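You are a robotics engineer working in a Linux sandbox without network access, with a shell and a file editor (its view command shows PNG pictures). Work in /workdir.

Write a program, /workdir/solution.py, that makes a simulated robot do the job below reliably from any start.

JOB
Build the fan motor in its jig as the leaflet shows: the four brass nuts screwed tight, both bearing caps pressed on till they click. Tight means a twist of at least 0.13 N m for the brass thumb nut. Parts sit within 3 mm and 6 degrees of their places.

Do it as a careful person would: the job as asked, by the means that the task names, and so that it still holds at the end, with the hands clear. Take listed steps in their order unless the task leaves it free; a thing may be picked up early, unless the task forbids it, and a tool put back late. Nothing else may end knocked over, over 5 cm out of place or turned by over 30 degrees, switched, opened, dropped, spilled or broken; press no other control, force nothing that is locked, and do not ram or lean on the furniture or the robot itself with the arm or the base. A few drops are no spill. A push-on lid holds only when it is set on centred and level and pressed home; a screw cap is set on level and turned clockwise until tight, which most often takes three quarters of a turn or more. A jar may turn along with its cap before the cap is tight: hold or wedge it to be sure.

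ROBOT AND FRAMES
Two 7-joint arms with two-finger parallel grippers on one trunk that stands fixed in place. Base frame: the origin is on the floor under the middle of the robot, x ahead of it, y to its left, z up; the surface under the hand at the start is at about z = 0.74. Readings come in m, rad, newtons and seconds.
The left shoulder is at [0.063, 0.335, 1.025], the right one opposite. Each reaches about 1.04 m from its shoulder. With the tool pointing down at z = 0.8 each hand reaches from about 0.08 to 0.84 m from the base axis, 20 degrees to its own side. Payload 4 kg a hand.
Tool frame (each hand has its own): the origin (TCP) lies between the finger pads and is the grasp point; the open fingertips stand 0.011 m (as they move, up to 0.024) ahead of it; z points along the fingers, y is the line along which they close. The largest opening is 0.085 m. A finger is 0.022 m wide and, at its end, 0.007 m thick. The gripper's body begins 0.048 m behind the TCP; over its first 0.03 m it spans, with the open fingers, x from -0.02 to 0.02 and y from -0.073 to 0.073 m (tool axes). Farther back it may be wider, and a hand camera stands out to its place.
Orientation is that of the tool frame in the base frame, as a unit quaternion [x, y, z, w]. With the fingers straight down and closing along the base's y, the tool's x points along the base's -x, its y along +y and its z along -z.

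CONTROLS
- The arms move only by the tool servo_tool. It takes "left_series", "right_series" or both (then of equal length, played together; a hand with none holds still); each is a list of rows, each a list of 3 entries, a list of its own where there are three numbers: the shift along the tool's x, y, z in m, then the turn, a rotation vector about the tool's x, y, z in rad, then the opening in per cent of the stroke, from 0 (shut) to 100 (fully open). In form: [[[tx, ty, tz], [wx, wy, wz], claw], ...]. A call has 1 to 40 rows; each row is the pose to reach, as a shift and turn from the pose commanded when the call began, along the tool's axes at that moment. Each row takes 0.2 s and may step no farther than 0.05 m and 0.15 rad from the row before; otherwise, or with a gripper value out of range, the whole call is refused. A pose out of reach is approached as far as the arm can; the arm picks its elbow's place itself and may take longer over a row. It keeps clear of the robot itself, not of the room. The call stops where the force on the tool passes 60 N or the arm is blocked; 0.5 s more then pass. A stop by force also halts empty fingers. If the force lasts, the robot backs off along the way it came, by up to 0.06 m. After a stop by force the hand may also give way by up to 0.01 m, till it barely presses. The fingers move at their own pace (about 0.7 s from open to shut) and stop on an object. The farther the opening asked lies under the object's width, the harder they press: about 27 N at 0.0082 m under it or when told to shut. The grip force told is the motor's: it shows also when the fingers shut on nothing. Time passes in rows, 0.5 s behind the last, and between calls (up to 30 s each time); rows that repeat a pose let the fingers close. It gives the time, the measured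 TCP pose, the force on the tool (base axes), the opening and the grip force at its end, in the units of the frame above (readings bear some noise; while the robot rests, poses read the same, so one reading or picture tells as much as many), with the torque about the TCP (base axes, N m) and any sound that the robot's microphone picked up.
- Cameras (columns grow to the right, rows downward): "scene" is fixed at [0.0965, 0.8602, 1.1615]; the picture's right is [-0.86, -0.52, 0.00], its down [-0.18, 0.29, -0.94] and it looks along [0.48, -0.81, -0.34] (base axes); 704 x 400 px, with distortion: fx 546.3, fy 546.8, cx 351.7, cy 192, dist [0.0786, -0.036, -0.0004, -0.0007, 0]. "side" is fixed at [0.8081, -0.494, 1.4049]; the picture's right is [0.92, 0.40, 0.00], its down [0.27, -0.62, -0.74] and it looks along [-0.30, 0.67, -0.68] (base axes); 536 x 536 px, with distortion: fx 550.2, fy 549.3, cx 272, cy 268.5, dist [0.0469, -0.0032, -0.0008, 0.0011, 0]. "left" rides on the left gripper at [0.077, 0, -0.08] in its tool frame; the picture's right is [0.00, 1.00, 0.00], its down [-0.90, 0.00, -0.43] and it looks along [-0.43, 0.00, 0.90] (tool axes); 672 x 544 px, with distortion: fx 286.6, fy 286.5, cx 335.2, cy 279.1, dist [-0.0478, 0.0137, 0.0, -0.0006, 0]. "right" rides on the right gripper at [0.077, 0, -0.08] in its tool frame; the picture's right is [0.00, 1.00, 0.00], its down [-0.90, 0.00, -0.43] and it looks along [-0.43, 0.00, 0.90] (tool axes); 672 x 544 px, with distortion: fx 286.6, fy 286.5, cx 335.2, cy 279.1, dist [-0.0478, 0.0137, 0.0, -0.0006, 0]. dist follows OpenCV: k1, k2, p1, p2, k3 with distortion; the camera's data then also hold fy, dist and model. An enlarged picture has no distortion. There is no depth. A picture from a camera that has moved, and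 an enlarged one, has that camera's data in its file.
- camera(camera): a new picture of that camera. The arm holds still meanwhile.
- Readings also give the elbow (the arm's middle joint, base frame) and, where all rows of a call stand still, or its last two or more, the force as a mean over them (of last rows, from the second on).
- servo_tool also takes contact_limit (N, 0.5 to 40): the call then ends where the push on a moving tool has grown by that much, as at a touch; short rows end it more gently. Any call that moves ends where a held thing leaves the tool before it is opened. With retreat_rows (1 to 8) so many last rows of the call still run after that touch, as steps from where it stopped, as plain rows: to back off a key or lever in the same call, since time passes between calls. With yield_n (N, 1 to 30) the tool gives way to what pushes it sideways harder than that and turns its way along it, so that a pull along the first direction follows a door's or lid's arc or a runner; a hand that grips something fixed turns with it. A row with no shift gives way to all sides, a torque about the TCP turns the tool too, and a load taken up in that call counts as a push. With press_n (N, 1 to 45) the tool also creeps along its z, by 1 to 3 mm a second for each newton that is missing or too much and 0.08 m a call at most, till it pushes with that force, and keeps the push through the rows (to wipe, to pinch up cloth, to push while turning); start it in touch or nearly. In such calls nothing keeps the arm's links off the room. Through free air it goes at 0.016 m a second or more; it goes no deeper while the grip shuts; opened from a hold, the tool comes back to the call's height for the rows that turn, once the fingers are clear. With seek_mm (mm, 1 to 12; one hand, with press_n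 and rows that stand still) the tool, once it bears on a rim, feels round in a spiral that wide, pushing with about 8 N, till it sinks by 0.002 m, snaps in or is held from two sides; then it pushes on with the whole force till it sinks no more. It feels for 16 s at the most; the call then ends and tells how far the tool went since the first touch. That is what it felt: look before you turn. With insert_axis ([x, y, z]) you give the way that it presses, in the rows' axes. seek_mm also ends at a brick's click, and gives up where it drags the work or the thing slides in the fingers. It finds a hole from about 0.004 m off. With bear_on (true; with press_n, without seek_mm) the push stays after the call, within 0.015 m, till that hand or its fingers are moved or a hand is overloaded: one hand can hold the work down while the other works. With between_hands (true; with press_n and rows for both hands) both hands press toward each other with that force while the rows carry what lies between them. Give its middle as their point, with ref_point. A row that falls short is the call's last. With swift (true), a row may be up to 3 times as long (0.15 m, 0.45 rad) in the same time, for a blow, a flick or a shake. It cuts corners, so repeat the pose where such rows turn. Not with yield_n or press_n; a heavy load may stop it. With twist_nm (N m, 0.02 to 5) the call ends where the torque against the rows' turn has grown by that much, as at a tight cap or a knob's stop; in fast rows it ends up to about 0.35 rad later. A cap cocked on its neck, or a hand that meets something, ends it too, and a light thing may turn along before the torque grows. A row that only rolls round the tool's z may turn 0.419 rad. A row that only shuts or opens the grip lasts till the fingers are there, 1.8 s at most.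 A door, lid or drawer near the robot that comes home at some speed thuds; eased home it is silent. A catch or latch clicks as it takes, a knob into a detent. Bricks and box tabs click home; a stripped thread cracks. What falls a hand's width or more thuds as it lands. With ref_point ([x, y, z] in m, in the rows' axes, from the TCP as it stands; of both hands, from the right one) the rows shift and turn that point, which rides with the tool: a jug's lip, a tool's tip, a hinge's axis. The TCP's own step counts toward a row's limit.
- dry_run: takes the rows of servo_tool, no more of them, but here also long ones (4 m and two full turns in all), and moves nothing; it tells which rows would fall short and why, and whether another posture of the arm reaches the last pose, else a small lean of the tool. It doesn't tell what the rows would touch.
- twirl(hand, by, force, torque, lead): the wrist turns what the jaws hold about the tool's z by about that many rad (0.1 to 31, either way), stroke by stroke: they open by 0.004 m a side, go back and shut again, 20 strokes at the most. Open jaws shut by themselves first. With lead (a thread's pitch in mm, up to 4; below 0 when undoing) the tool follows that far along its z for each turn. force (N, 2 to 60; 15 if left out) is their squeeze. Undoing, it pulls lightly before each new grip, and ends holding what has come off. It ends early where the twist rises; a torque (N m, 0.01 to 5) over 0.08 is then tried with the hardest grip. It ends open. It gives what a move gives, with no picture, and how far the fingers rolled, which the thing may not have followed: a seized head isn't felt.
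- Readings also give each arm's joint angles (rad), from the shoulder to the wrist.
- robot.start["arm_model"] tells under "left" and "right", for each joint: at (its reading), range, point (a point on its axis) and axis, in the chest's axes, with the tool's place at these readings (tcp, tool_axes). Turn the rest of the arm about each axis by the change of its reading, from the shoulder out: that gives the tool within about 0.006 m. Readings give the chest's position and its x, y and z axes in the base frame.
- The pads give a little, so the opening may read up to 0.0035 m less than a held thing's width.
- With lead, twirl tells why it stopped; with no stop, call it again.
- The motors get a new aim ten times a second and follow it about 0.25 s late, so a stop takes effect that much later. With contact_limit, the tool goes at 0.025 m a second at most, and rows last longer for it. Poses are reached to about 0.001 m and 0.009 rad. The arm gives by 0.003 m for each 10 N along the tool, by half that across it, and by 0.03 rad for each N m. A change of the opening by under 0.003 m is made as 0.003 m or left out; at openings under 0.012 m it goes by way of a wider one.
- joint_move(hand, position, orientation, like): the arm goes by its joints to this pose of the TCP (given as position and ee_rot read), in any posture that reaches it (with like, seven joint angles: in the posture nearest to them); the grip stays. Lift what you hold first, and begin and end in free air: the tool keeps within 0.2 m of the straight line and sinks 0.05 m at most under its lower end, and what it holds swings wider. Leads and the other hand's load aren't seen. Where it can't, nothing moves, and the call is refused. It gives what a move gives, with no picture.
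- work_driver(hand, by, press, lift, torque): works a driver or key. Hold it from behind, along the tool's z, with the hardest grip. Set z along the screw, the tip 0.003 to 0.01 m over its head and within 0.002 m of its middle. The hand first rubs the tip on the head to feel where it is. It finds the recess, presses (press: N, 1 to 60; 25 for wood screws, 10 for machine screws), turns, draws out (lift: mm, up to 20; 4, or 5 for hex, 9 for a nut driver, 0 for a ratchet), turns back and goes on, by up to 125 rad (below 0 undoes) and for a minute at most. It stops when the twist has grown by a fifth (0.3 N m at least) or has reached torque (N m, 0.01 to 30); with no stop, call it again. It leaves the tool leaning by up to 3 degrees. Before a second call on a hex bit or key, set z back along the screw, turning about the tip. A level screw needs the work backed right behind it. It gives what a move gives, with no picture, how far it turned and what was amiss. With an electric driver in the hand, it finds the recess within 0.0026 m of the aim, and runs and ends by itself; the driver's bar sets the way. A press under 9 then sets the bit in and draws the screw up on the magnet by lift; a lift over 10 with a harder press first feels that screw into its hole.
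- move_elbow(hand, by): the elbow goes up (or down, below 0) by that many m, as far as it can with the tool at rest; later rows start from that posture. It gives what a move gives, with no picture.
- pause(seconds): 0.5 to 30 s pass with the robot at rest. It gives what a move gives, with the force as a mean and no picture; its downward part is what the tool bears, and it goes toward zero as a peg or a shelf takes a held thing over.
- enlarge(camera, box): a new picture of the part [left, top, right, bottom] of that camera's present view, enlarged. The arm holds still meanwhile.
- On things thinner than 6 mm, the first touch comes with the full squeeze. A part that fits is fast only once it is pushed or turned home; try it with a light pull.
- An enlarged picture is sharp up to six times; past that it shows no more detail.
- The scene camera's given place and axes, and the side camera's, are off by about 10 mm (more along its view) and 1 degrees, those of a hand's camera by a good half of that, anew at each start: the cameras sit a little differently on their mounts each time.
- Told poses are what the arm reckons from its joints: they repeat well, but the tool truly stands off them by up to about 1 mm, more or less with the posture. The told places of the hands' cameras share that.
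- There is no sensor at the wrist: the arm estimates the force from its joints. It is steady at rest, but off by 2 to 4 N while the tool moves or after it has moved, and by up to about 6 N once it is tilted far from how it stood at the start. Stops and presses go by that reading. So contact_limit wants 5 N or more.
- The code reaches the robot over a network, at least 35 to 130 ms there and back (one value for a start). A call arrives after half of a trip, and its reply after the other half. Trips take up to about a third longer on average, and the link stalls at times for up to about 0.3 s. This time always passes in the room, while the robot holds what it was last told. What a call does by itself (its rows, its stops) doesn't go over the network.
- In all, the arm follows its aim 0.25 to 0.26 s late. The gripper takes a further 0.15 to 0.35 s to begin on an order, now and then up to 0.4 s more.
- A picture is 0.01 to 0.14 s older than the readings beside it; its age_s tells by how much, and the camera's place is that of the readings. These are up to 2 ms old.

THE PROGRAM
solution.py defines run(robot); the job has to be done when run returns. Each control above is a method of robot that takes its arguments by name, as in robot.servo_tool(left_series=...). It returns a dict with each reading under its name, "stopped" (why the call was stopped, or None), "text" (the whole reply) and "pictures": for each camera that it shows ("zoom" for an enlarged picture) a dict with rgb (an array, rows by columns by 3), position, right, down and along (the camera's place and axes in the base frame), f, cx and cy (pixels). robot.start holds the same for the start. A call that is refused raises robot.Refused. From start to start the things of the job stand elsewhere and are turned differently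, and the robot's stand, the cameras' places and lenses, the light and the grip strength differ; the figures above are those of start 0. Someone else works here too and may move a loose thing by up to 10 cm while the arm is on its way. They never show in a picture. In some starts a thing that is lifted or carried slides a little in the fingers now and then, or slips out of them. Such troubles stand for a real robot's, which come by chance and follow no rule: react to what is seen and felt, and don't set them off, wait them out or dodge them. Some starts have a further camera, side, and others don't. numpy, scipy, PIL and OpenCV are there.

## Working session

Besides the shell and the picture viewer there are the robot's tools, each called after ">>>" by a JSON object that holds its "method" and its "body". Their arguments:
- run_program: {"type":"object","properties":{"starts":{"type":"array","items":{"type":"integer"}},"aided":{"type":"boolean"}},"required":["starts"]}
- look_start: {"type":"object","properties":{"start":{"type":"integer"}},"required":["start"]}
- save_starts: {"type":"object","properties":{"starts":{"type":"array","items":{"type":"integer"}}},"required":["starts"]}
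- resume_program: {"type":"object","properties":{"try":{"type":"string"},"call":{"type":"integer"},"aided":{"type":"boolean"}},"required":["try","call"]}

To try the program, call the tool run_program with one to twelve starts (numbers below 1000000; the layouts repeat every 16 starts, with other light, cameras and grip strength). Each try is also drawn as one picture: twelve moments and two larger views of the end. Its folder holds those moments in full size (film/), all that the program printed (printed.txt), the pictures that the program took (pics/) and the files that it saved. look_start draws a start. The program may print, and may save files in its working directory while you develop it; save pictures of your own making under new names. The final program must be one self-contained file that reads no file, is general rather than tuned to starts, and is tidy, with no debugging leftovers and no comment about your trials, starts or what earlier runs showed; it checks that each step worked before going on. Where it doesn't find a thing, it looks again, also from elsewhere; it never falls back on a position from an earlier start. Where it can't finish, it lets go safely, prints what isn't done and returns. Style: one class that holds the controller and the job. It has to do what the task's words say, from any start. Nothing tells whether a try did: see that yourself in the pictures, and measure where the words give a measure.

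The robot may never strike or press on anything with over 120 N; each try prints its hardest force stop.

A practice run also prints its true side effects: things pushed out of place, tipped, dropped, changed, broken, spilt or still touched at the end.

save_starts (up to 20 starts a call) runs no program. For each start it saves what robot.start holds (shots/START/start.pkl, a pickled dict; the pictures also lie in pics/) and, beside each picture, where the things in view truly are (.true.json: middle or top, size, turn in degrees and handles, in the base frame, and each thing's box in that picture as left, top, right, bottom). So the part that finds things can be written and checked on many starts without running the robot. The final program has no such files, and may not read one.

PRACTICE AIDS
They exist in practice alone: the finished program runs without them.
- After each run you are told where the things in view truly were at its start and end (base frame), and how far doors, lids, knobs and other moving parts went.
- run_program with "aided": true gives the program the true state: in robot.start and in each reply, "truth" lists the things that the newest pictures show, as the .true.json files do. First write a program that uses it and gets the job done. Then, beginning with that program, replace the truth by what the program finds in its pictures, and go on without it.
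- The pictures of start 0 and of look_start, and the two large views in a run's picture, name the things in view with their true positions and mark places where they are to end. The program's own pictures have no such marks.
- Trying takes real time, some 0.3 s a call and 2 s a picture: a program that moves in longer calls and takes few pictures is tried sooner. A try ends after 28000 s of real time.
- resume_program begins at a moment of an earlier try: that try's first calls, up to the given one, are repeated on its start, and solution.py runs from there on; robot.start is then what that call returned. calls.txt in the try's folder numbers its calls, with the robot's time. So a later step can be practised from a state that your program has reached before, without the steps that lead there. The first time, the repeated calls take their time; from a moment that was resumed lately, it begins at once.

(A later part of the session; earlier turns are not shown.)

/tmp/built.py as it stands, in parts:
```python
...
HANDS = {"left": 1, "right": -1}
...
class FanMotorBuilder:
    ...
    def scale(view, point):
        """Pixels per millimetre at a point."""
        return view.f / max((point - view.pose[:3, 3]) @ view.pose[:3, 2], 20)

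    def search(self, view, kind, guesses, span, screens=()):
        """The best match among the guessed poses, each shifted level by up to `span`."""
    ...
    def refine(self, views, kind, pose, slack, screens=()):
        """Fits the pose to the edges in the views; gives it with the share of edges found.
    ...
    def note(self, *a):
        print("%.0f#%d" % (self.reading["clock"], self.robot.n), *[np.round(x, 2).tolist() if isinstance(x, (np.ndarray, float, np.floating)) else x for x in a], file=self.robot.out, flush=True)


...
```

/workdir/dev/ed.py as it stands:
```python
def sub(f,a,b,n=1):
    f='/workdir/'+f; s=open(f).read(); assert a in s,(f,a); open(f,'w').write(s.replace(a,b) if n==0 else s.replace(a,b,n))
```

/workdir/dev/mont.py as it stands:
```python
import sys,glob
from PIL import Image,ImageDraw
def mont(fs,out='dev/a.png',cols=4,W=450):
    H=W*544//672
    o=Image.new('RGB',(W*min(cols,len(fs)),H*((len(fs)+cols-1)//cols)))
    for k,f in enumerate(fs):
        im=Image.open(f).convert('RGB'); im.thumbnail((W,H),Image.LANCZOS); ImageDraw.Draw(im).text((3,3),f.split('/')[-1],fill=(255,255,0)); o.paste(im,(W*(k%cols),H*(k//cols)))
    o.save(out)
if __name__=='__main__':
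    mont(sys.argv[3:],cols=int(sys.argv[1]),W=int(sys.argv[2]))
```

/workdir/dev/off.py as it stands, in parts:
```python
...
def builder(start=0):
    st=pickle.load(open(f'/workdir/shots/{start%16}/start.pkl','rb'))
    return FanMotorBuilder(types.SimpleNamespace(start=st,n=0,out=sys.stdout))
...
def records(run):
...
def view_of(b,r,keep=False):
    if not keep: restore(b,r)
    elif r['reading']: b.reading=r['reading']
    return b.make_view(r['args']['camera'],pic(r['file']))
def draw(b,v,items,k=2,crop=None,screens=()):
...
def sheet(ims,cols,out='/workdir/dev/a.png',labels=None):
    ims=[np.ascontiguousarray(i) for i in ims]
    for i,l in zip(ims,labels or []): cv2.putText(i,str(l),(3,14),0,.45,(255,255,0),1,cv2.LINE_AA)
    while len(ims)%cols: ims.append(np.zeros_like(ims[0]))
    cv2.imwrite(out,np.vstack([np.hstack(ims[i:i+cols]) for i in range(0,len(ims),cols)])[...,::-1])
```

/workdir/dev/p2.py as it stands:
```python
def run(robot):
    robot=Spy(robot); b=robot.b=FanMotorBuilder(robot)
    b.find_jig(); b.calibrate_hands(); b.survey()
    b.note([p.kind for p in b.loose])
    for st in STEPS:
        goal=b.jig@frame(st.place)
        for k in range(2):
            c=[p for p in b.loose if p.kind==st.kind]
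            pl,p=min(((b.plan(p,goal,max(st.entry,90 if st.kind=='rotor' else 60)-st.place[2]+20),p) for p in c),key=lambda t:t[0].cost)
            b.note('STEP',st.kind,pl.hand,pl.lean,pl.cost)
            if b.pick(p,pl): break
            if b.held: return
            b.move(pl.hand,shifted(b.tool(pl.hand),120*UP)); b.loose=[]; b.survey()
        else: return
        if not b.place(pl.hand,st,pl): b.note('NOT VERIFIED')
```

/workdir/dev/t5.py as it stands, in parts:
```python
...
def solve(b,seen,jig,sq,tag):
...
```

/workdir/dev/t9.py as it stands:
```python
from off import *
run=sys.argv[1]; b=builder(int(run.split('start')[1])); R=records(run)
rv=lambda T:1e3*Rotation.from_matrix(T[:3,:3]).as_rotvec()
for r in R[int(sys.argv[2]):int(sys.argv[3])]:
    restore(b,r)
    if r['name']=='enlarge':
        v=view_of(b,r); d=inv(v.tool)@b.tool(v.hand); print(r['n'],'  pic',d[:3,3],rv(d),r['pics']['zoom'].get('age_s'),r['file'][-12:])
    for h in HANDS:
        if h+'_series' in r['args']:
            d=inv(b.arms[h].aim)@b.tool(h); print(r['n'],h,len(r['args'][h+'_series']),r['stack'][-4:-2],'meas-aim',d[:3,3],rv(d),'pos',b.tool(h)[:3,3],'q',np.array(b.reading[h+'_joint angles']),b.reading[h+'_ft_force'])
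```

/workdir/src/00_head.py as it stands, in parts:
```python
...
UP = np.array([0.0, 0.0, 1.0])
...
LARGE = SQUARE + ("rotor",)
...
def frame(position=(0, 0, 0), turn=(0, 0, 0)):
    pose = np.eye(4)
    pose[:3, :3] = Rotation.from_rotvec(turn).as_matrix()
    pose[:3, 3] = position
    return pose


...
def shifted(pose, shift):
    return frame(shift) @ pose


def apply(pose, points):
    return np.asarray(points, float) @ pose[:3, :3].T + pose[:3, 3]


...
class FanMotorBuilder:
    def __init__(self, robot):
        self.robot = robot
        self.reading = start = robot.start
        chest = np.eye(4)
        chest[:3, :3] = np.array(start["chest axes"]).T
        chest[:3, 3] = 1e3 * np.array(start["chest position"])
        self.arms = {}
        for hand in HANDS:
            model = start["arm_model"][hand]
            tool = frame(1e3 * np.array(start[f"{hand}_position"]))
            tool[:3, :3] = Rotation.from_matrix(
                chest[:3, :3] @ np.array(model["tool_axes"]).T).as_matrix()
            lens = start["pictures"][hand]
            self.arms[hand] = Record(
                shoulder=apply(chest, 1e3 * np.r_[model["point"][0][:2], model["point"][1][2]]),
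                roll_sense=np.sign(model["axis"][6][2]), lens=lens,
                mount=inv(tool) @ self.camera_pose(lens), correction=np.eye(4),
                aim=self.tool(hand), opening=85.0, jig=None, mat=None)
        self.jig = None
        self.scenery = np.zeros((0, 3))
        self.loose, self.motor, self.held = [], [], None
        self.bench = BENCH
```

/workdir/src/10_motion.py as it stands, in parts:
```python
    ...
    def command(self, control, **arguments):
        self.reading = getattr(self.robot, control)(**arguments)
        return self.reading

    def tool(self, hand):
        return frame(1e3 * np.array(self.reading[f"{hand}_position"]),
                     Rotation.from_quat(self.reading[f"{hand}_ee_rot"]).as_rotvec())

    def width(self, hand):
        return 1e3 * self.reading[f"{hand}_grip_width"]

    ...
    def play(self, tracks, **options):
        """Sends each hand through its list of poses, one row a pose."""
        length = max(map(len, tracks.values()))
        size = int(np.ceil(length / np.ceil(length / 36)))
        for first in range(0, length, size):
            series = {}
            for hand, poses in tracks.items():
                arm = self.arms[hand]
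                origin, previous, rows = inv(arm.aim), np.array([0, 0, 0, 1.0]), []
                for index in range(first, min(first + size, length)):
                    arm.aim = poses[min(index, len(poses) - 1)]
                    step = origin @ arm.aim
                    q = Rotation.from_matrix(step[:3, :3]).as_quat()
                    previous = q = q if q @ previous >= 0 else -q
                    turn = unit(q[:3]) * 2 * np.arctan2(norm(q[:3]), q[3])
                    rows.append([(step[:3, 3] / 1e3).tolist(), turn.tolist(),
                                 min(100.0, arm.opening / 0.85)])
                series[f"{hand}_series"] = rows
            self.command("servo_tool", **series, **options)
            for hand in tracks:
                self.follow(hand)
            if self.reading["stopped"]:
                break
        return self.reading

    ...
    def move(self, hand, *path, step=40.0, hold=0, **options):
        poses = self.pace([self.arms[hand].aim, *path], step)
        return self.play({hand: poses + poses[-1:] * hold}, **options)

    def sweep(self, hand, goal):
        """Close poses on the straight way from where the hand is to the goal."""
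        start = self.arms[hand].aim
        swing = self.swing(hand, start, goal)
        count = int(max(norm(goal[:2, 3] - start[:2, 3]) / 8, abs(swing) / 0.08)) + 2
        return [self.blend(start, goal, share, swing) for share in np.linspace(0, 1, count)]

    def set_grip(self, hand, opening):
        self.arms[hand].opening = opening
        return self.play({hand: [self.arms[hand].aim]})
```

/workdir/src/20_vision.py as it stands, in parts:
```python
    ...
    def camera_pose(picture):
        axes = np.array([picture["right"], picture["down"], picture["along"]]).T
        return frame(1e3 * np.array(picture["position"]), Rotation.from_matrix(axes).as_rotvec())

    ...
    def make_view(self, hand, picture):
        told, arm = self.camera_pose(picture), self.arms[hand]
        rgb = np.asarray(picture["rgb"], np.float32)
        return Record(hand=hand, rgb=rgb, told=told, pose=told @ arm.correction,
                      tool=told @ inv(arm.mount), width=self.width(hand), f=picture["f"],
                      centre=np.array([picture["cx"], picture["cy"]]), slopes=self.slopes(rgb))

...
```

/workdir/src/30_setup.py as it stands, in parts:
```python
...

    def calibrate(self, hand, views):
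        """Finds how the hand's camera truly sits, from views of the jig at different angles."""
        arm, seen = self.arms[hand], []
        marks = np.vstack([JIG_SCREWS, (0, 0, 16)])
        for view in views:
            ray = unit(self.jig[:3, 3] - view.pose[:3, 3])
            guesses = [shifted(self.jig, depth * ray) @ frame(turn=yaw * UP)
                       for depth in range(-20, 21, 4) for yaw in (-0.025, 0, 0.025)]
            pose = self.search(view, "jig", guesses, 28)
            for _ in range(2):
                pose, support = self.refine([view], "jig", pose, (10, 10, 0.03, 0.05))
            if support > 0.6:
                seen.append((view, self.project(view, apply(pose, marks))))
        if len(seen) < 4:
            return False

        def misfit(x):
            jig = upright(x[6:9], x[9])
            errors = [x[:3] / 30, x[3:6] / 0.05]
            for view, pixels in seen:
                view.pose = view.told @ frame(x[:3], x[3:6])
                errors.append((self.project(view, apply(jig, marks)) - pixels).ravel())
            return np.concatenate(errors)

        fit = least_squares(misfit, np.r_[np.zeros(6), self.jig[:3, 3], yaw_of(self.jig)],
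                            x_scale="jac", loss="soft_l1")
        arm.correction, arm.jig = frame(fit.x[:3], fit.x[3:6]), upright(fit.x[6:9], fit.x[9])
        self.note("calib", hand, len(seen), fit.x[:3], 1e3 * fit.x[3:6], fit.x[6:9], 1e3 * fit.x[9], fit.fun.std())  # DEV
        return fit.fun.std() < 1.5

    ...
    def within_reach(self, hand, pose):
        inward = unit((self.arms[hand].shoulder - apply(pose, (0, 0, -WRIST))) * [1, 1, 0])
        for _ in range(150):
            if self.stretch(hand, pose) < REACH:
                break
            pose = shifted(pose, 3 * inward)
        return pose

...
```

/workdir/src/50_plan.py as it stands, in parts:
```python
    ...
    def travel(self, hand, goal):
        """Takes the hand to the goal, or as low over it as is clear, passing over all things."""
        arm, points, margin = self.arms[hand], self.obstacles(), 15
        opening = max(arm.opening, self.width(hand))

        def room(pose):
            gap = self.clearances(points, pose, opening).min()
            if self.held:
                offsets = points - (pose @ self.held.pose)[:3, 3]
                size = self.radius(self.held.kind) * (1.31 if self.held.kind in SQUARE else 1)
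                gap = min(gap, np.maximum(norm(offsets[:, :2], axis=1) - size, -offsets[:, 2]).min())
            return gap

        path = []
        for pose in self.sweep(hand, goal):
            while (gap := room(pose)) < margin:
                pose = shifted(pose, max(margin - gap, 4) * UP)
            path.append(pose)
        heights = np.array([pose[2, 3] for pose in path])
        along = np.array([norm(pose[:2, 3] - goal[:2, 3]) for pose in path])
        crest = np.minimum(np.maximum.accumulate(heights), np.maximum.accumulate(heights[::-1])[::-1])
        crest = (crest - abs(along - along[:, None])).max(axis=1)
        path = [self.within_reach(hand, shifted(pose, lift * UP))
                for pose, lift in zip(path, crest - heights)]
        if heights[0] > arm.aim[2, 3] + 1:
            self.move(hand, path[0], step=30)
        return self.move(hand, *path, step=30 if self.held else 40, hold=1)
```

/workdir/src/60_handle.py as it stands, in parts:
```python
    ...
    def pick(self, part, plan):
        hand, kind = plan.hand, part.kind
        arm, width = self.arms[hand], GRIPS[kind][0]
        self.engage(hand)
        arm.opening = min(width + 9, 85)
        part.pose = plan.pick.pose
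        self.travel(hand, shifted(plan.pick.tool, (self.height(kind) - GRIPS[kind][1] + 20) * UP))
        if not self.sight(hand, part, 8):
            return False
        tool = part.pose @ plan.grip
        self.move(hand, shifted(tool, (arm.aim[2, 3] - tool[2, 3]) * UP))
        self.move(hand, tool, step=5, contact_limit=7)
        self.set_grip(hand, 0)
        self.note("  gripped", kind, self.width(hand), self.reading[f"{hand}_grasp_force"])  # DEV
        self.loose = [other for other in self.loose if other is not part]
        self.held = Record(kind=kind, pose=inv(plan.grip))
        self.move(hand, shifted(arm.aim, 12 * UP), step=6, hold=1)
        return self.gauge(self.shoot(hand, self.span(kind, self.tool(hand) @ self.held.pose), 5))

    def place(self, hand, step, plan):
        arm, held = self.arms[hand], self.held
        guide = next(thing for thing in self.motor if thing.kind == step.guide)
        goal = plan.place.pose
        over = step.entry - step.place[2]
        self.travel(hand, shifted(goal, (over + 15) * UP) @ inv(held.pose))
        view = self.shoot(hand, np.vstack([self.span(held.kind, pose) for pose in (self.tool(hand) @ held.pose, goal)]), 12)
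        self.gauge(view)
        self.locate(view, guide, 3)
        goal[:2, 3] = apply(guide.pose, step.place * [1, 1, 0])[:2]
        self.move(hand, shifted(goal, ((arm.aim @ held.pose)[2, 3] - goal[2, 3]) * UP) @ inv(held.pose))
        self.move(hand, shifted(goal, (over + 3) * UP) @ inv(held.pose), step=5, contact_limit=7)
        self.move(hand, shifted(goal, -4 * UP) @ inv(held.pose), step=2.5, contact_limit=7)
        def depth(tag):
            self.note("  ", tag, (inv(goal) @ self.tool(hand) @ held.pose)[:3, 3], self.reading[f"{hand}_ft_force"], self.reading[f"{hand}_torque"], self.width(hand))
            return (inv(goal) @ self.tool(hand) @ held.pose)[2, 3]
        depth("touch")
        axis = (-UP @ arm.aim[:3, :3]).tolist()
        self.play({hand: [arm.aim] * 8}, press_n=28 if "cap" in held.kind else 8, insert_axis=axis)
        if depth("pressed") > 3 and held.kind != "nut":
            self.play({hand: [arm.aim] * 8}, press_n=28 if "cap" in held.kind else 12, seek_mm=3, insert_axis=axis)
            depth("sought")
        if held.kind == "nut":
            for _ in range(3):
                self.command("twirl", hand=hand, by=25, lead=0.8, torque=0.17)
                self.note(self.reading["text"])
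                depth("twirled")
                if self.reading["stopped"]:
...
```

```bash
cd /workdir && grep "^[0-9#]* w " runs/007_start1/log.txt | cut -c1-60; cd dev && python3 - <<'E'
from ed import sub
sub('src/00_head.py','''            tool = frame(1e3 * np.array(start[f"{hand}_position"]))
            tool[:3, :3] = Rotation.from_matrix(
                chest[:3, :3] @ np.array(model["tool_axes"]).T).as_matrix()
            lens = start["pictures"][hand]
''','''            tool, lens = self.tool(hand), start["pictures"][hand]
''')
sub('src/00_head.py','aim=self.tool(hand), opening','bias=np.zeros(3), aim=tool, opening')
sub('src/20_vision.py','''        told, arm = self.camera_pose(picture), self.arms[hand]
''','''        arm = self.arms[hand]
        told = shifted(self.camera_pose(picture), -arm.bias)
''')
sub('src/20_vision.py','''tool=told @ inv(arm.mount), width=self.width(hand), f=picture["f"],
                      centre=np.array([picture["cx"], picture["cy"]]), slopes=self.slopes(rgb))''','''tool=told @ inv(arm.mount), read=self.tool(hand), width=self.width(hand),
                      f=picture["f"], centre=np.array([picture["cx"], picture["cy"]]),
                      slopes=self.slopes(rgb))''')
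sub('src/30_setup.py','''    def calibrate(self, hand, views):
        """Finds how the hand's camera truly sits, from views of the jig at different angles."""
''','''    def reconcile(self, hand, views):
        """Takes out the small offset between the camera's told places and the tool's readings."""
        arm = self.arms[hand]
        axes = np.vstack([np.c_[view.read[:3, :3], np.eye(3)] for view in views])
        levers = np.concatenate([(view.told - view.read)[:3, 3] for view in views])
        fit = np.linalg.solve(axes.T @ axes + np.diag([0, 0, 0, 0.05, 0.05, 0.05]), axes.T @ levers)
        turns = Rotation.from_matrix([(inv(view.read) @ view.told)[:3, :3] for view in views])
        arm.mount, arm.bias = frame(fit[:3], turns.mean().as_rotvec()), arm.bias + fit[3:]
        for view in views:
            view.told = shifted(view.told, -fit[3:])
        self.note("mount", hand, fit)  # DEV

    def calibrate(self, hand, views):
        """Finds how the hand's camera truly sits, from views of the jig at different angles."""
        self.reconcile(hand, views)
''')
sub('src/10_motion.py','''        arm = self.arms[hand]
        gap = inv(arm.aim) @ self.tool(hand)
        shift, turn = gap[:3, 3], Rotation.from_matrix(gap[:3, :3]).as_rotvec()
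        arm.aim = arm.aim @ frame(np.where(abs(shift) > 1.2, 1, 0.35) * shift,
                                  np.where(abs(turn) > 0.015, 1, 0.2) * turn)
''','''        arm, tool, stop = self.arms[hand], self.tool(hand), self.reading["stopped"]
        gap = inv(arm.aim) @ tool
        shift, turn = gap[:3, 3], Rotation.from_matrix(gap[:3, :3]).as_rotvec()
        if stop and "row's line" in stop and norm((tool - arm.aim)[:2, 3]) < 3 and norm(turn) < 0.03:
            arm.aim = shifted(arm.aim, (tool - arm.aim)[2, 3] * UP)
        elif stop:
            arm.aim = tool
        else:
            arm.aim = arm.aim @ frame(np.where(abs(shift) > 1.5, 1, 0.3) * shift,
                                      np.where(abs(turn) > 0.02, 1, 0.2) * turn)
''')
sub('src/10_motion.py','''        self.arms[hand].opening = opening
        return self.play({hand: [self.arms[hand].aim]})''','''        self.arms[hand].opening = opening = min(opening, 85.0)
        self.command("servo_tool", **{f"{hand}_series": [[[0, 0, 0], [0, 0, 0], opening / 0.85]]})''')
sub('src/50_plan.py','''        path = []
        for pose in self.sweep(hand, goal):
            while (gap := room(pose)) < margin:
                pose = shifted(pose, max(margin - gap, 4) * UP)
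            path.append(pose)
        heights = np.array([pose[2, 3] for pose in path])
        along = np.array([norm(pose[:2, 3] - goal[:2, 3]) for pose in path])
        crest = np.minimum(np.maximum.accumulate(heights), np.maximum.accumulate(heights[::-1])[::-1])
        crest = (crest - abs(along - along[:, None])).max(axis=1)
        path = [self.within_reach(hand, shifted(pose, lift * UP))
                for pose, lift in zip(path, crest - heights)]
        if heights[0] > arm.aim[2, 3] + 1:
            self.move(hand, path[0], step=30)
        return self.move(hand, *path, step=30 if self.held else 40, hold=1)
''','''        way, floor = self.sweep(hand, goal), []
        for pose in way:
            z = min(arm.aim[2, 3], goal[2, 3])
            while (gap := room(at_height(pose, z))) < margin:
                z += max(margin - gap, 4)
            floor.append(z)
        along = np.array([norm(pose[:2, 3] - goal[:2, 3]) for pose in way])
        crest = np.minimum(np.maximum.accumulate(floor), np.maximum.accumulate(floor[::-1])[::-1])
        crest = (crest - abs(along - along[:, None])).max(axis=1)
        path = [self.within_reach(hand, at_height(pose, max(z, pose[2, 3])))
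                for pose, z in zip(way + [goal], [*crest, floor[-1]])]
        if floor[0] > arm.aim[2, 3] + 1:
            self.move(hand, self.within_reach(hand, at_height(arm.aim, floor[0])), step=30)
        self.move(hand, *path, step=30 if self.held else 40, hold=1)
''')
sub('src/00_head.py','''def apply(pose''','''def at_height(pose, z):
    return shifted(pose, (z - pose[2, 3]) * UP)


def apply(pose''')
sub('src/60_handle.py','''        self.set_grip(hand, 0)
''','''        self.set_grip(hand, {"felt ring": 24.3}.get(kind, 0))
''')
sub('src/60_handle.py','''        self.travel(hand, shifted(goal, (over + 15) * UP) @ inv(held.pose))
''','''        hover = shifted(goal, (over + 15) * UP) @ inv(held.pose)
        self.travel(hand, hover)
        if arm.aim[2, 3] > hover[2, 3] + 4:
            self.move(hand, hover, step=5, hold=1, contact_limit=7)
''')
sub('src/60_handle.py','''        self.play({hand: [arm.aim] * 8}, press_n=28 if "cap" in held.kind else 8, insert_axis=axis)
''','''        if "cap" in held.kind:
            self.move(hand, shifted(arm.aim, -20 * UP), step=1.5, contact_limit=28)
''')
sub('src/60_handle.py','for pose in (self.tool(hand) @ held.pose, goal)]), 12)','for pose in (self.tool(hand) @ held.pose, shifted(goal, max(over - 20, 0) * (held.kind not in LARGE) * UP))]), 24 if held.kind in LARGE else 12)')
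E
cd ..; dev/build.sh dev/p2.py
```

```text
110#64 w 16.4 [0.0, 0.6, -0.1] [0.0, 0.0, -4.0] [-1.8, -0.1,
119#73 w 45.2 [0.0, -0.4, 0.2] [0.0, 0.0, -4.0] [-2.8, 0.9, 
128#82 w 76.4 [0.4, -0.3, -0.3] [0.0, -2.0, 6.0] [-2.8, 1.0,
1015 solution.py
```

>>> {"method": "run_program", "body": {"starts": [10,8], "aided": true}}

```text
start 10: the program ran to its end; ended at 164 s after 82 calls; force stops 0; side effects: mo felt1 is still touched; picture: runs/009_start10/film.png
truly, at the start (base frame, m): studded end bell middle [0.628, 0.123, 0.78], turned 99.0 degrees; front end bell middle [0.607, -0.174, 0.756], turned -63.0 degrees; sleeve bearing middle [0.405, -0.059, 0.748], turned -81.0 degrees; felt oil ring middle [0.364, 0.027, 0.744], turned -40.0 degrees; sleeve bearing middle [0.431, -0.103, 0.748], turned 53.0 degrees; felt oil ring middle [0.339, -0.202, 0.744], turned 118.0 degrees; wound stator middle [0.371, 0.216, 0.758], turned -91.0 degrees; motor rotor middle [0.612, -0.027, 0.799], turned -57.0 degrees; nylon spacer middle [0.521, 0.095, 0.745], turned -168.0 degrees; thrust ring middle [0.418, 0.043, 0.744], turned 117.0 degrees; oil slinger middle [0.503, 0.145, 0.744], turned 171.0 degrees; blue bearing cap middle [0.641, 0.261, 0.745], turned 155.0 degrees; black bearing cap middle [0.402, -0.201, 0.745], turned 110.0 degrees; brass thumb nut middle [0.331, -0.05, 0.745], turned -143.0 degrees; brass thumb nut middle [0.333, -0.114, 0.745], turned 132.0 degrees; brass thumb nut middle [0.352, -0.297, 0.745], turned 180.0 degrees
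truly, at the end (base frame, m): studded end bell middle [0.53, -0.02, 0.796], turned 89.0 degrees; front end bell middle [0.607, -0.174, 0.756], turned -63.0 degrees; sleeve bearing middle [0.405, -0.059, 0.748], turned -81.0 degrees; felt oil ring middle [0.364, 0.027, 0.744], turned -40.0 degrees; sleeve bearing middle [0.529, -0.02, 0.768], turned 17.0 degrees; felt oil ring middle [0.339, -0.202, 0.756], turned 118.0 degrees; wound stator middle [0.371, 0.216, 0.758], turned -91.0 degrees; motor rotor middle [0.612, -0.027, 0.799], turned -57.0 degrees; nylon spacer middle [0.521, 0.095, 0.745], turned -168.0 degrees; thrust ring middle [0.418, 0.043, 0.744], turned 117.0 degrees; oil slinger middle [0.503, 0.145, 0.744], turned 171.0 degrees; blue bearing cap middle [0.641, 0.261, 0.745], turned 155.0 degrees; black bearing cap middle [0.402, -0.201, 0.745], turned 110.0 degrees; brass thumb nut middle [0.331, -0.05, 0.745], turned -143.0 degrees; brass thumb nut middle [0.333, -0.114, 0.745], turned 132.0 degrees; brass thumb nut middle [0.352, -0.297, 0.745], turned 180.0 degrees

start 8: the program ran to its end; ended at 180 s after 83 calls; force stops 0; side effects: mo felt0 is still touched; picture: runs/009_start8/film.png
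truly, at the start (base frame, m): studded end bell middle [0.624, 0.043, 0.78], turned -116.0 degrees; front end bell middle [0.605, -0.181, 0.756], turned 105.0 degrees; sleeve bearing middle [0.378, 0.152, 0.748], turned 99.0 degrees; felt oil ring middle [0.5, 0.233, 0.744], turned 27.0 degrees; sleeve bearing middle [0.424, -0.071, 0.748], turned -98.0 degrees; felt oil ring middle [0.402, -0.148, 0.744], turned -69.0 degrees; wound stator middle [0.509, 0.153, 0.758], turned 11.0 degrees; motor rotor middle [0.61, -0.381, 0.799], turned -40.0 degrees; nylon spacer middle [0.403, 0.28, 0.745], turned 166.0 degrees; thrust ring middle [0.55, 0.251, 0.744], turned 100.0 degrees; oil slinger middle [0.447, 0.029, 0.744], turned -66.0 degrees; blue bearing cap middle [0.309, 0.073, 0.745], turned 128.0 degrees; black bearing cap middle [0.345, -0.116, 0.745], turned 52.0 degrees; brass thumb nut middle [0.632, -0.268, 0.745], turned -121.0 degrees; brass thumb nut middle [0.42, -0.303, 0.745], turned -91.0 degrees; brass thumb nut middle [0.393, -0.018, 0.745], turned 84.0 degrees
truly, at the end (base frame, m): studded end bell middle [0.531, -0.069, 0.796], turned -90.0 degrees; front end bell middle [0.605, -0.181, 0.756], turned 105.0 degrees; sleeve bearing middle [0.53, -0.069, 0.768], turned 43.0 degrees; felt oil ring middle [0.501, 0.232, 0.756], turned 27.0 degrees; sleeve bearing middle [0.424, -0.071, 0.748], turned -98.0 degrees; felt oil ring middle [0.402, -0.148, 0.744], turned -69.0 degrees; wound stator middle [0.509, 0.153, 0.758], turned 11.0 degrees; motor rotor middle [0.61, -0.381, 0.799], turned -40.0 degrees; nylon spacer middle [0.403, 0.28, 0.745], turned 166.0 degrees; thrust ring middle [0.55, 0.251, 0.744], turned 100.0 degrees; oil slinger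 middle [0.447, 0.029, 0.744], turned -66.0 degrees; blue bearing cap middle [0.309, 0.073, 0.745], turned 128.0 degrees; black bearing cap middle [0.345, -0.116, 0.745], turned 52.0 degrees; brass thumb nut middle [0.632, -0.268, 0.745], turned -121.0 degrees; brass thumb nut middle [0.42, -0.303, 0.745], turned -91.0 degrees; brass thumb nut middle [0.393, -0.018, 0.745], turned 84.0 degrees
```

```bash
cd /workdir && cat > dev/lg.sh <<'E'
#!/bin/bash
# short log of a run
grep -v '  seen' /workdir/runs/$1/log.txt | sed -E "s/, 'stopped in row.*//; s/the force on the tool changed by as much.*/CONTACT/; s/; the commanded pose.*//; s/servo_tool \{'stopped': .stopped in//" | cut -c1-${2:-220}
E
chmod +x dev/lg.sh; dev/lg.sh 009_start10; dev/lg.sh 009_start8;  python3 dev/mont.py 2 500 $(ls runs/009_start10/pics/*zoom.png | tail -1) $(ls runs/009_start8/pics/*zoom.png | tail -1)
```

```text
43#16 mount left [76.92, -0.01, -80.23, -0.84, 0.67, 0.11]
43#16 calib left 6 [4.59, -0.76, 13.08] [-1.59, 5.2, -9.71] [530.8, -20.99, 740.72] 2.72 0.72
73#29 mount right [76.82, -0.1, -80.0, 0.76, -0.34, 0.72]
73#29 calib right 6 [3.49, -0.48, -9.25] [-2.32, 0.31, 12.84] [529.23, -20.53, 739.54] -5.04 0.36
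86#39 ['studded bell', 'front bell', 'stator', 'rotor', 'spacer', 'felt ring', 'felt ring', 'slinger', 'blue cap', 'nut', 'nut', 'thrust ring', 'nut', 'nut', 'bearing', 'bearing', 'black cap']
86#39 STEP studded bell left 0 0.3
107#42   locate studded bell [-0.75, -0.48, -0.11] 0.9 0.84
114#45   gripped studded bell 75.9 44.0
115#47   gauge studded bell [-0.02, -0.76, -0.07] [0.25, -2.86, -1.7] 0.86
120#50   gauge studded bell [-0.0, 0.02, -0.02] [0.5, 0.05, -0.05] 0.85
120#50   locate jig [1.13, -0.24, 0.53] 6.68 0.75
   >#53  row 8 (left hand): CONTACT
124#53    touch [0.15, -0.27, 0.49] [0.4, -0.3, -1.2] [0.0, 0.12, -0.06] 75.9
124#53    pressed [0.15, -0.27, 0.49] [0.4, -0.3, -1.2] [0.0, 0.12, -0.06] 75.9
127#56   locate studded bell [0.0, -0.08, 0.39] -5.65 0.86
127#56 STEP bearing right 0 0.07
137#60   locate bearing [-2.98, 0.54, -0.46] 0.0 0.9
141#63   gripped bearing 15.6 44.1
142#65   gauge bearing [0.16, 0.7, -0.06] [10.09, -1.69, 0.01] 0.71
147#68   gauge bearing [-0.02, -0.02, -0.01] [0.44, 0.9, 0.0] 0.76
147#68   locate studded bell [-1.64, 0.77, -0.38] -0.14 0.7
   >#71  row 7 (right hand): CONTACT
151#71    touch [-0.09, 0.24, -0.04] [-1.6, 0.9, 2.2] [-0.08, -0.07, 0.26] 15.6
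151#71    pressed [-0.09, 0.24, -0.04] [-1.6, 0.9, 2.2] [-0.08, -0.07, 0.26] 15.6
154#74   locate bearing [-0.37, 0.16, -0.29] 0.0 0.87
154#74 STEP felt ring right 0 1.3
159#77   locate felt ring [-3.69, 0.7, -0.88] 0.0 0.7
163#80   gripped felt ring 24.7 1.2
164#82   gauge felt ring [-0.29, 0.55, 0.09] [-0.19, -7.28, -0.02] 0.5
42#16 mount left [76.94, 0.04, -80.19, -0.84, 0.55, 0.18]
42#16 calib left 6 [2.86, 0.23, 11.23] [5.07, -2.67, -6.12] [530.63, -70.85, 740.21] 1.45 0.59
   >#18 servo_tool {'right hand out of reach, approached as far as the arm can': 'row 11 (row 11: joint 4 at its end (1 is at the shoulder); short by 0.017 m and 0.052 rad)'}
   >#26 servo_tool {'right hand out of reach, approached as far as the arm can': 'row 8 (row 8: joint 6, 7 at its end (1 is at the shoulder); short by 0.003 m and 0.175 rad)'}
71#29 mount right [76.84, -0.17, -80.15, 0.86, -0.23, 0.34]
71#29 calib right 6 [3.04, 0.88, 3.18] [0.48, 0.26, -3.98] [529.61, -70.15, 739.48] -4.74 0.56
83#39 ['studded bell', 'stator', 'front bell', 'rotor', 'felt ring', 'slinger', 'nut', 'nut', 'felt ring', 'spacer', 'thrust ring', 'nut', 'nut', 'bearing', 'black cap', 'bearing']
83#39 STEP studded bell left 0 0.1
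104#42   locate studded bell [-0.33, -1.02, 0.4] -0.13 0.83
111#45   gripped studded bell 76.0 30.3
112#47   gauge studded bell [0.8, -1.13, -0.73] [11.87, -1.06, 0.33] 0.82
115#50   gauge studded bell [2.85, -0.67, -0.92] [-7.4, -15.54, 5.71] 0.4
115#50   locate jig [1.16, -0.86, 0.37] 5.53 0.9
   >#53  row 7 (left hand): CONTACT
119#53    touch [0.33, -0.04, 6.41] [0.7, 1.0, -1.2] [-0.14, 0.18, 0.17] 76.0
119#53    pressed [0.33, -0.04, 6.41] [0.7, 1.0, -1.2] [-0.14, 0.18, 0.17] 76.0
   >#54 servo_tool {'the left tool went since the first touch': [0.0008, -0.0005, -0.0008]}
136#54    sought [1.1, -0.34, 5.81] [-9.6, -3.3, 9.4] [-0.08, 0.49, 0.59] 76.0
140#57   locate studded bell [-2.07, 0.49, 0.92] -0.25 0.36
140#57 NOT VERIFIED
140#57 STEP bearing right 0 0.07
151#61   locate bearing [0.15, -0.58, 0.09] 0.0 0.87
155#64   gripped bearing 15.6 30.7
156#66   gauge bearing [0.41, -0.99, -0.62] [9.92, -0.95, -0.01] 0.72
163#69   gauge bearing [-0.01, 0.01, 0.01] [0.72, 0.82, 0.0] 0.78
163#69   locate studded bell [-0.55, 0.48, 0.47] -7.39 0.75
   >#72  row 7 (right hand): CONTACT
167#72    touch [-0.07, -0.16, 0.21] [0.3, 0.1, 1.4] [0.04, 0.12, 0.2] 15.6
167#72    pressed [-0.07, -0.16, 0.21] [0.3, 0.1, 1.4] [0.04, 0.12, 0.2] 15.6
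170#75   locate bearing [-0.45, -0.13, 0.17] 0.0 0.85
170#75 STEP felt ring right 0 1.2
175#78   locate felt ring [0.11, -1.15, -0.56] 0.0 0.73
179#81   gripped felt ring 25.2 0.7
180#83   gauge felt ring [0.06, -1.17, -0.07] [-1.78, -6.68, 0.02] 0.48
```

View /workdir/dev/a.png

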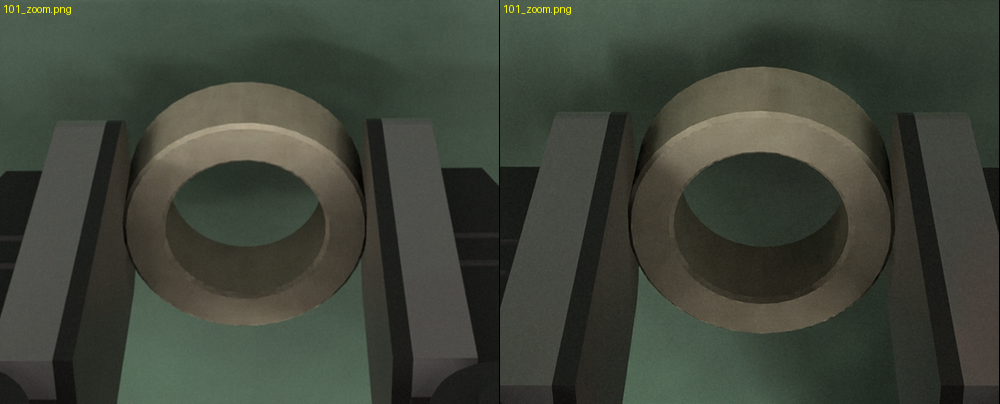

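```bash
cd /workdir && cat > dev/tr.py <<'E'
# tr.py run name from to : truth of a thing per call
from off import *
R=records('runs/'+sys.argv[1])
for r in R[int(sys.argv[3])-1:int(sys.argv[4])]:
    h=[h for h in HANDS if h+'_series' in r['args'] or h in (r['args'].get('camera'),r['args'].get('hand'))]; h=h[0] if h else 'left'; g=r['reading']
    ts=sorted([t for t in r['reply'].get('truth',[]) if sys.argv[2] in t['name']],key=lambda t:norm(np.array(t['centre'])-g[h+'_position']))[:1]
    print(r['n'],g['clock'],r['name'],r.get('file','')[-12:],g[h+'_position'],g[h+'_grip_width'],g[h+'_ft_force'],[(t['centre'],t['yaw'],t['tilt'],t['foot_top_z']) for t in ts])
E
python3 dev/tr.py 009_start8 studded 42 60; python3 dev/t9.py runs/009_start8 16 84 | grep -v pic | sed 's/meas-aim.*pos//' | cut -c1-150; cat > dev/pn.py <<'E'
# pn.py run cols W n... : pictures by call number
from off import *
from mont import mont
R=records('runs/'+sys.argv[1]); mont([R[int(n)-1]['file'] for n in sys.argv[4:]],cols=int(sys.argv[2]),W=int(sys.argv[3]))
E
python3 dev/pn.py 009_start8 3 600 47 50 57
```

```text
42 104.0 enlarge 053_zoom.png [0.6243, 0.043, 0.8539] 0.0852 [1.2, 0.1, 1.4] [([0.624, 0.043, 0.78], -116.0, 0, [0.74, 0.82])]
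43 104.9 servo_tool  [0.6242, 0.0414, 0.854] 0.0852 [0.9, 0.7, 1.4] [([0.624, 0.043, 0.78], -116.0, 0, [0.74, 0.82])]
44 109.0 servo_tool  [0.6236, 0.0414, 0.7688] 0.0852 [1.5, 0.7, 0.4] [([0.624, 0.043, 0.78], -116.0, 0, [0.74, 0.82])]
45 110.7 servo_tool  [0.6242, 0.0421, 0.769] 0.076 [0.4, 0.8, 1.2] [([0.623, 0.042, 0.78], -116.0, 0, [0.74, 0.82])]
46 111.8 servo_tool  [0.6246, 0.042, 0.781] 0.076 [1.7, 1.2, -2.3] [([0.624, 0.042, 0.792], -116.0, 0, [0.752, 0.832])]
47 111.8 enlarge 059_zoom.png [0.6246, 0.042, 0.781] 0.076 [1.7, 1.2, -2.3] [([0.624, 0.042, 0.792], -116.0, 0, [0.752, 0.832])]
48 113.2 servo_tool  [0.6243, 0.0419, 0.7989] 0.076 [0.5, 1.0, -1.5] [([0.624, 0.042, 0.81], -116.0, 0, [0.77, 0.85])]
49 115.3 servo_tool  [0.5285, -0.0687, 0.8094] 0.076 [0.6, 0.6, -1.6] [([0.528, -0.068, 0.815], -90.0, 1, [0.774, 0.856])]
50 115.3 enlarge 063_zoom.png [0.5285, -0.0687, 0.8094] 0.076 [0.6, 0.6, -1.6] [([0.528, -0.068, 0.815], -90.0, 1, [0.774, 0.856])]
51 116.3 servo_tool  [0.5293, -0.0695, 0.81] 0.076 [0.9, 0.9, -0.6] [([0.529, -0.069, 0.816], -91.0, 1, [0.775, 0.856])]
52 117.4 servo_tool  [0.5302, -0.0696, 0.7982] 0.076 [1.4, 0.3, -1.5] [([0.53, -0.069, 0.804], -90.0, 1, [0.763, 0.844])]
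53 119.3 servo_tool  [0.5303, -0.0698, 0.7905] 0.076 [0.7, 1.0, -1.2] [([0.53, -0.069, 0.796], -90.0, 0, [0.756, 0.836])]
54 136.5 servo_tool  [0.5311, -0.0702, 0.7899] 0.076 [-9.6, -3.3, 9.4] [([0.53, -0.07, 0.796], -92.0, 0, [0.756, 0.836])]
55 138.3 servo_tool  [0.5311, -0.0703, 0.79] 0.0852 [1.1, 0.9, 0.4] [([0.53, -0.07, 0.796], -92.0, 0, [0.756, 0.836])]
56 139.6 servo_tool  [0.5378, -0.0629, 0.7996] 0.0852 [-0.3, -1.5, 0.8] [([0.531, -0.066, 0.8], -90.0, 6, [0.756, 0.843])]
57 139.6 enlarge 071_zoom.png [0.5378, -0.0629, 0.7996] 0.0852 [-0.3, -1.5, 0.8] [([0.531, -0.066, 0.8], -90.0, 6, [0.756, 0.843])]
58 141.6 servo_tool  [0.5381, -0.0635, 0.8646] 0.0852 [1.7, 1.0, -0.5] [([0.531, -0.069, 0.796], -90.0, 0, [0.756, 0.836])]
59 146.0 servo_tool  [0.485, 0.5181, 1.0249] 0.0852 [1.3, 1.2, 0.7] [([0.531, -0.069, 0.796], -90.0, 0, [0.756, 0.836])]
60 150.9 servo_tool  [0.3775, 0.1516, 0.7996] 0.0252 [1.0, -0.3, -0.6] [([0.531, -0.069, 0.796], -90.0, 0, [0.756, 0.836])]
17 left 17 ['calibrate_hands', 'move_both']  [ 490.4  519.9 1019.9] q [-0.19  0.41  0.35  1.44 -0.14  1.32  0.14] [1.0, 0.0, 1.4]
18 right 13 ['calibrate_hands', 'move']  [ 399.1 -168.5  927.1] q [-0.36  0.14 -0.85  2.52 -0.67 -0.17  0.69] [0.2, 0.3, -0.3]
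20 right 9 ['calibrate_hands', 'move']  [495.2 -63.9 922. ] q [ 0.37  0.52 -0.48  1.71 -2.5  -0.89  1.78] [-1.1, 0.0, 0.2]
22 right 10 ['calibrate_hands', 'move']  [505.9 -24.8 921.2] q [ 0.31  0.71 -0.54  1.34 -2.77 -1.19  1.17] [0.5, 0.1, 0.2]
24 right 15 ['calibrate_hands', 'move']  [530.2 -71.2 921. ] q [ 0.04  0.83 -0.93  1.34 -2.48 -1.29  2.66] [0.5, 0.4, -1.4]
26 right 15 ['calibrate_hands', 'move']  [525.6 -65.6 921.3] q [ 0.02  1.45 -2.04  1.35 -1.59 -2.05  3.06] [-0.6, -0.1, -0.2]
28 right 7 ['calibrate_hands', 'move']  [ 485.9 -189.9  921.3] q [-0.55  1.5  -2.11  1.9  -1.75 -1.72  2.94] [0.8, -0.3, 0.7]
30 left 12 ['scan', 'move_both']  [ 394.5  129.9 1040. ] q [ 0.56  0.03 -0.15  1.91  0.28  0.95 -0.86] [0.4, 0.5, -0.4]
30 right 12 ['scan', 'move_both']  [ 395.  -271.  1039.4] q [-0.78  0.95 -2.22  2.05 -2.06 -1.73  1.64] [0.6, 0.2, 0.1]
35 left 9 ['scan', 'move_both']  [ 655.5  129.5 1040.2] q [ 0.35  0.55 -0.07  1.19  0.19  1.09 -0.46] [-0.2, -0.6, 0.9]
35 right 9 ['scan', 'move_both']  [ 656.  -270.6 1040.1] q [-0.49  1.09 -1.81  1.32 -1.71 -1.68  2.25] [0.3, -0.4, 0.4]
40 right 11 ['travel', 'move']  [ 489.5 -520.  1019.4] q [-1.1   0.97 -1.68  1.41 -2.15 -1.75  2.34] [-0.2, 0.8, 0.0]
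41 left 9 ['travel', 'move']  [624.3  43.  853.9] q [ 0.39  0.95 -0.2   0.99  0.17  1.22 -0.11] [1.2, 0.1, 1.4]
48 left 3 ['travel', 'move']  [624.3  41.9 798.9] q [ 0.39  1.01 -0.19  1.04  0.18  1.1  -0.12] [0.5, 1.0, -1.5]
49 left 8 ['travel', 'move']  [528.5 -68.7 809.4] q [ 0.66  0.94 -0.08  1.14  0.06  1.06 -0.73] [0.6, 0.6, -1.6]
51 left 1 ['place', 'move']  [529.3 -69.5 810. ] q [ 0.66  0.95 -0.08  1.13  0.06  1.06 -0.73] [0.9, 0.9, -0.6]
52 left 3 ['place', 'move']  [530.2 -69.6 798.2] q [ 0.66  0.96 -0.08  1.14  0.06  1.04 -0.73] [1.4, 0.3, -1.5]
53 left 8 ['place', 'move']  [530.3 -69.8 790.5] q [ 0.67  0.97 -0.07  1.14  0.06  1.03 -0.73] [0.7, 1.0, -1.2]
54 left 8 ['run', 'place']  [531.1 -70.2 789.9] q [ 0.67  0.98 -0.07  1.13  0.06  1.03 -0.71] [-9.6, -3.3, 9.4]
55 left 1 ['run', 'place']  [531.1 -70.3 790. ] q [ 0.67  0.98 -0.07  1.13  0.06  1.03 -0.71] [1.1, 0.9, 0.4]
56 left 4 ['place', 'move']  [537.8 -62.9 799.6] q [ 0.66  0.97 -0.06  1.12  0.07  1.05 -0.71] [-0.3, -1.5, 0.8]
58 left 5 ['travel', 'move']  [538.1 -63.5 864.6] q [ 0.66  0.89 -0.06  1.06  0.06  1.19 -0.71] [1.7, 1.0, -0.5]
59 left 19 ['travel', 'move']  [ 485.   518.1 1024.9] q [-0.32  0.38  0.14  1.45 -0.05  1.31  0.06] [1.3, 1.2, 0.7]
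60 right 21 ['travel', 'move']  [377.5 151.6 799.6] q [ 0.47  1.31 -1.36  1.3  -1.88 -1.45  2.4 ] [1.0, -0.3, -0.6]
67 right 14 ['travel', 'move']  [529.1 -68.6 875.7] q [-0.06  1.12 -1.36  1.39 -2.05 -1.48  1.88] [1.6, 1.1, 0.4]
68 right 13 ['place', 'move']  [529.4 -68.8 818.6] q [-0.06  1.19 -1.3   1.45 -1.99 -1.38  1.85] [0.9, 0.3, 0.3]
70 right 1 ['place', 'move']  [530.2 -69.7 818.6] q [-0.06  1.19 -1.3   1.45 -1.98 -1.38  1.84] [0.7, -0.3, 0.5]
71 right 3 ['place', 'move']  [529.5 -69.2 806.5] q [-0.06  1.22 -1.3   1.46 -1.96 -1.37  1.83] [0.9, 0.7, 0.4]
72 right 7 ['place', 'move']  [529.6 -69.2 794.6] q [-0.06  1.23 -1.28  1.47 -1.94 -1.35  1.82] [0.3, 0.1, 1.4]
73 right 1 ['run', 'place']  [529.7 -69.2 794.5] q [-0.06  1.23 -1.29  1.46 -1.95 -1.35  1.83] [-0.2, -0.2, 0.4]
74 right 4 ['place', 'move']  [530.  -68.9 809.3] q [-0.06  1.21 -1.3   1.45 -1.97 -1.37  1.84] [0.1, -0.6, 0.1]
76 right 4 ['travel', 'move']  [530.2 -68.9 842.7] q [-0.07  1.16 -1.33  1.42 -2.01 -1.42  1.86] [1.2, 0.9, -1.5]
77 right 12 ['travel', 'move']  [500.  233.1 807.1] q [ 0.76  1.42 -1.34  0.39 -1.84 -1.62  2.99] [-0.2, -0.5, 0.1]
```

View /workdir/dev/a.png

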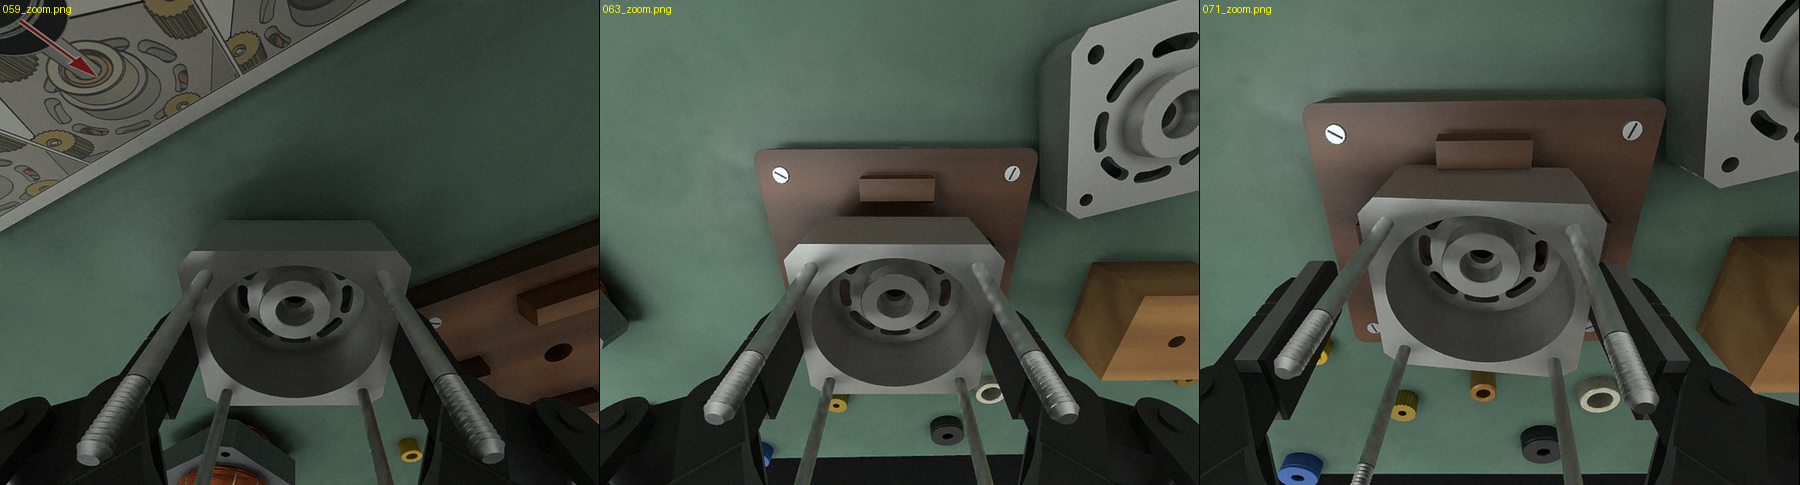

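```bash
cd /workdir
cat > dev/t10.py <<'E'
from off import *
for run,n in (('009_start10',82),('009_start8',83),('008_start10',84)):
    b=builder(int(run.split('start')[1])); R=records('runs/'+run); v=view_of(b,R[n-1]); g=v.tool@b.held.pose; out=[]
    s=v.width/25.8
    for sy in s+np.arange(-.02,.025,.01):
        for k in np.arange(0,1.3,.15):
            G=g@np.diag([1+k*(1-s),sy,1,1]); p=b.search(v,'felt ring',[G],3); p,su=b.refine([v],'felt ring',p,(2,.3,.01,0)); out.append((su,sy-s,k,*(p-g)[:3,3]))
    print(run,v.width,b.scale(v,g[:3,3])); print(np.array(sorted(out)[::-1][:4]))
E
python3 dev/t10.py
```

```text
009_start10 24.7 12.421868007704951
[[ 0.6   0.02  0.6  -0.47  0.46  0.07]
 [ 0.6   0.02  0.45 -0.38  0.49  0.18]
 [ 0.6   0.02  0.3  -0.35  0.5   0.25]
 [ 0.59  0.02  0.15 -0.37  0.5   0.28]]
009_start8 24.8 13.565695136373815
[[ 0.63  0.01  0.3   1.1  -0.45  0.17]
 [ 0.6   0.02  0.6   0.87 -0.79 -0.36]
 [ 0.6   0.01  0.45  1.07 -0.49  0.09]
 [ 0.59  0.01  0.6   1.02 -0.56 -0.01]]
008_start10 17.7 12.364313890126072
[[ 0.54  0.    0.   -1.88  0.02  0.18]
 [ 0.52  0.01  0.   -2.15 -0.05 -0.1 ]
 [ 0.48 -0.01  0.   -1.83 -0.11  0.1 ]
 [ 0.48  0.02  0.   -2.21  0.09  0.  ]]
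```

```bash
cd /workdir && cat > dev/t10.py <<'E'
from off import *
ims=[]
for run,n,kind in (('009_start10',82,'felt ring'),('009_start10',77,'felt ring'),('009_start10',65,'bearing')):
    b=builder(int(run.split('start')[1])); R=records('runs/'+run); v=view_of(b,R[n-1])
    g=v.tool@b.held.pose if b.held else min((p.pose for p in b.loose),key=lambda p:norm((p-v.tool)[:2,3]))
    if n==82: g=g@np.diag([1.01,25.1/25.8,1,1])
    p=b.search(v,kind,[g],5); p,su=b.refine([v],kind,p,(2,.3,.01,0)); print(su); ims.append(draw(b,v,[(kind,p)],3,640))
sheet(ims,3)
E
python3 dev/t10.py
```

```text
0.6
0.7333333333333333
0.7258064516129032
```

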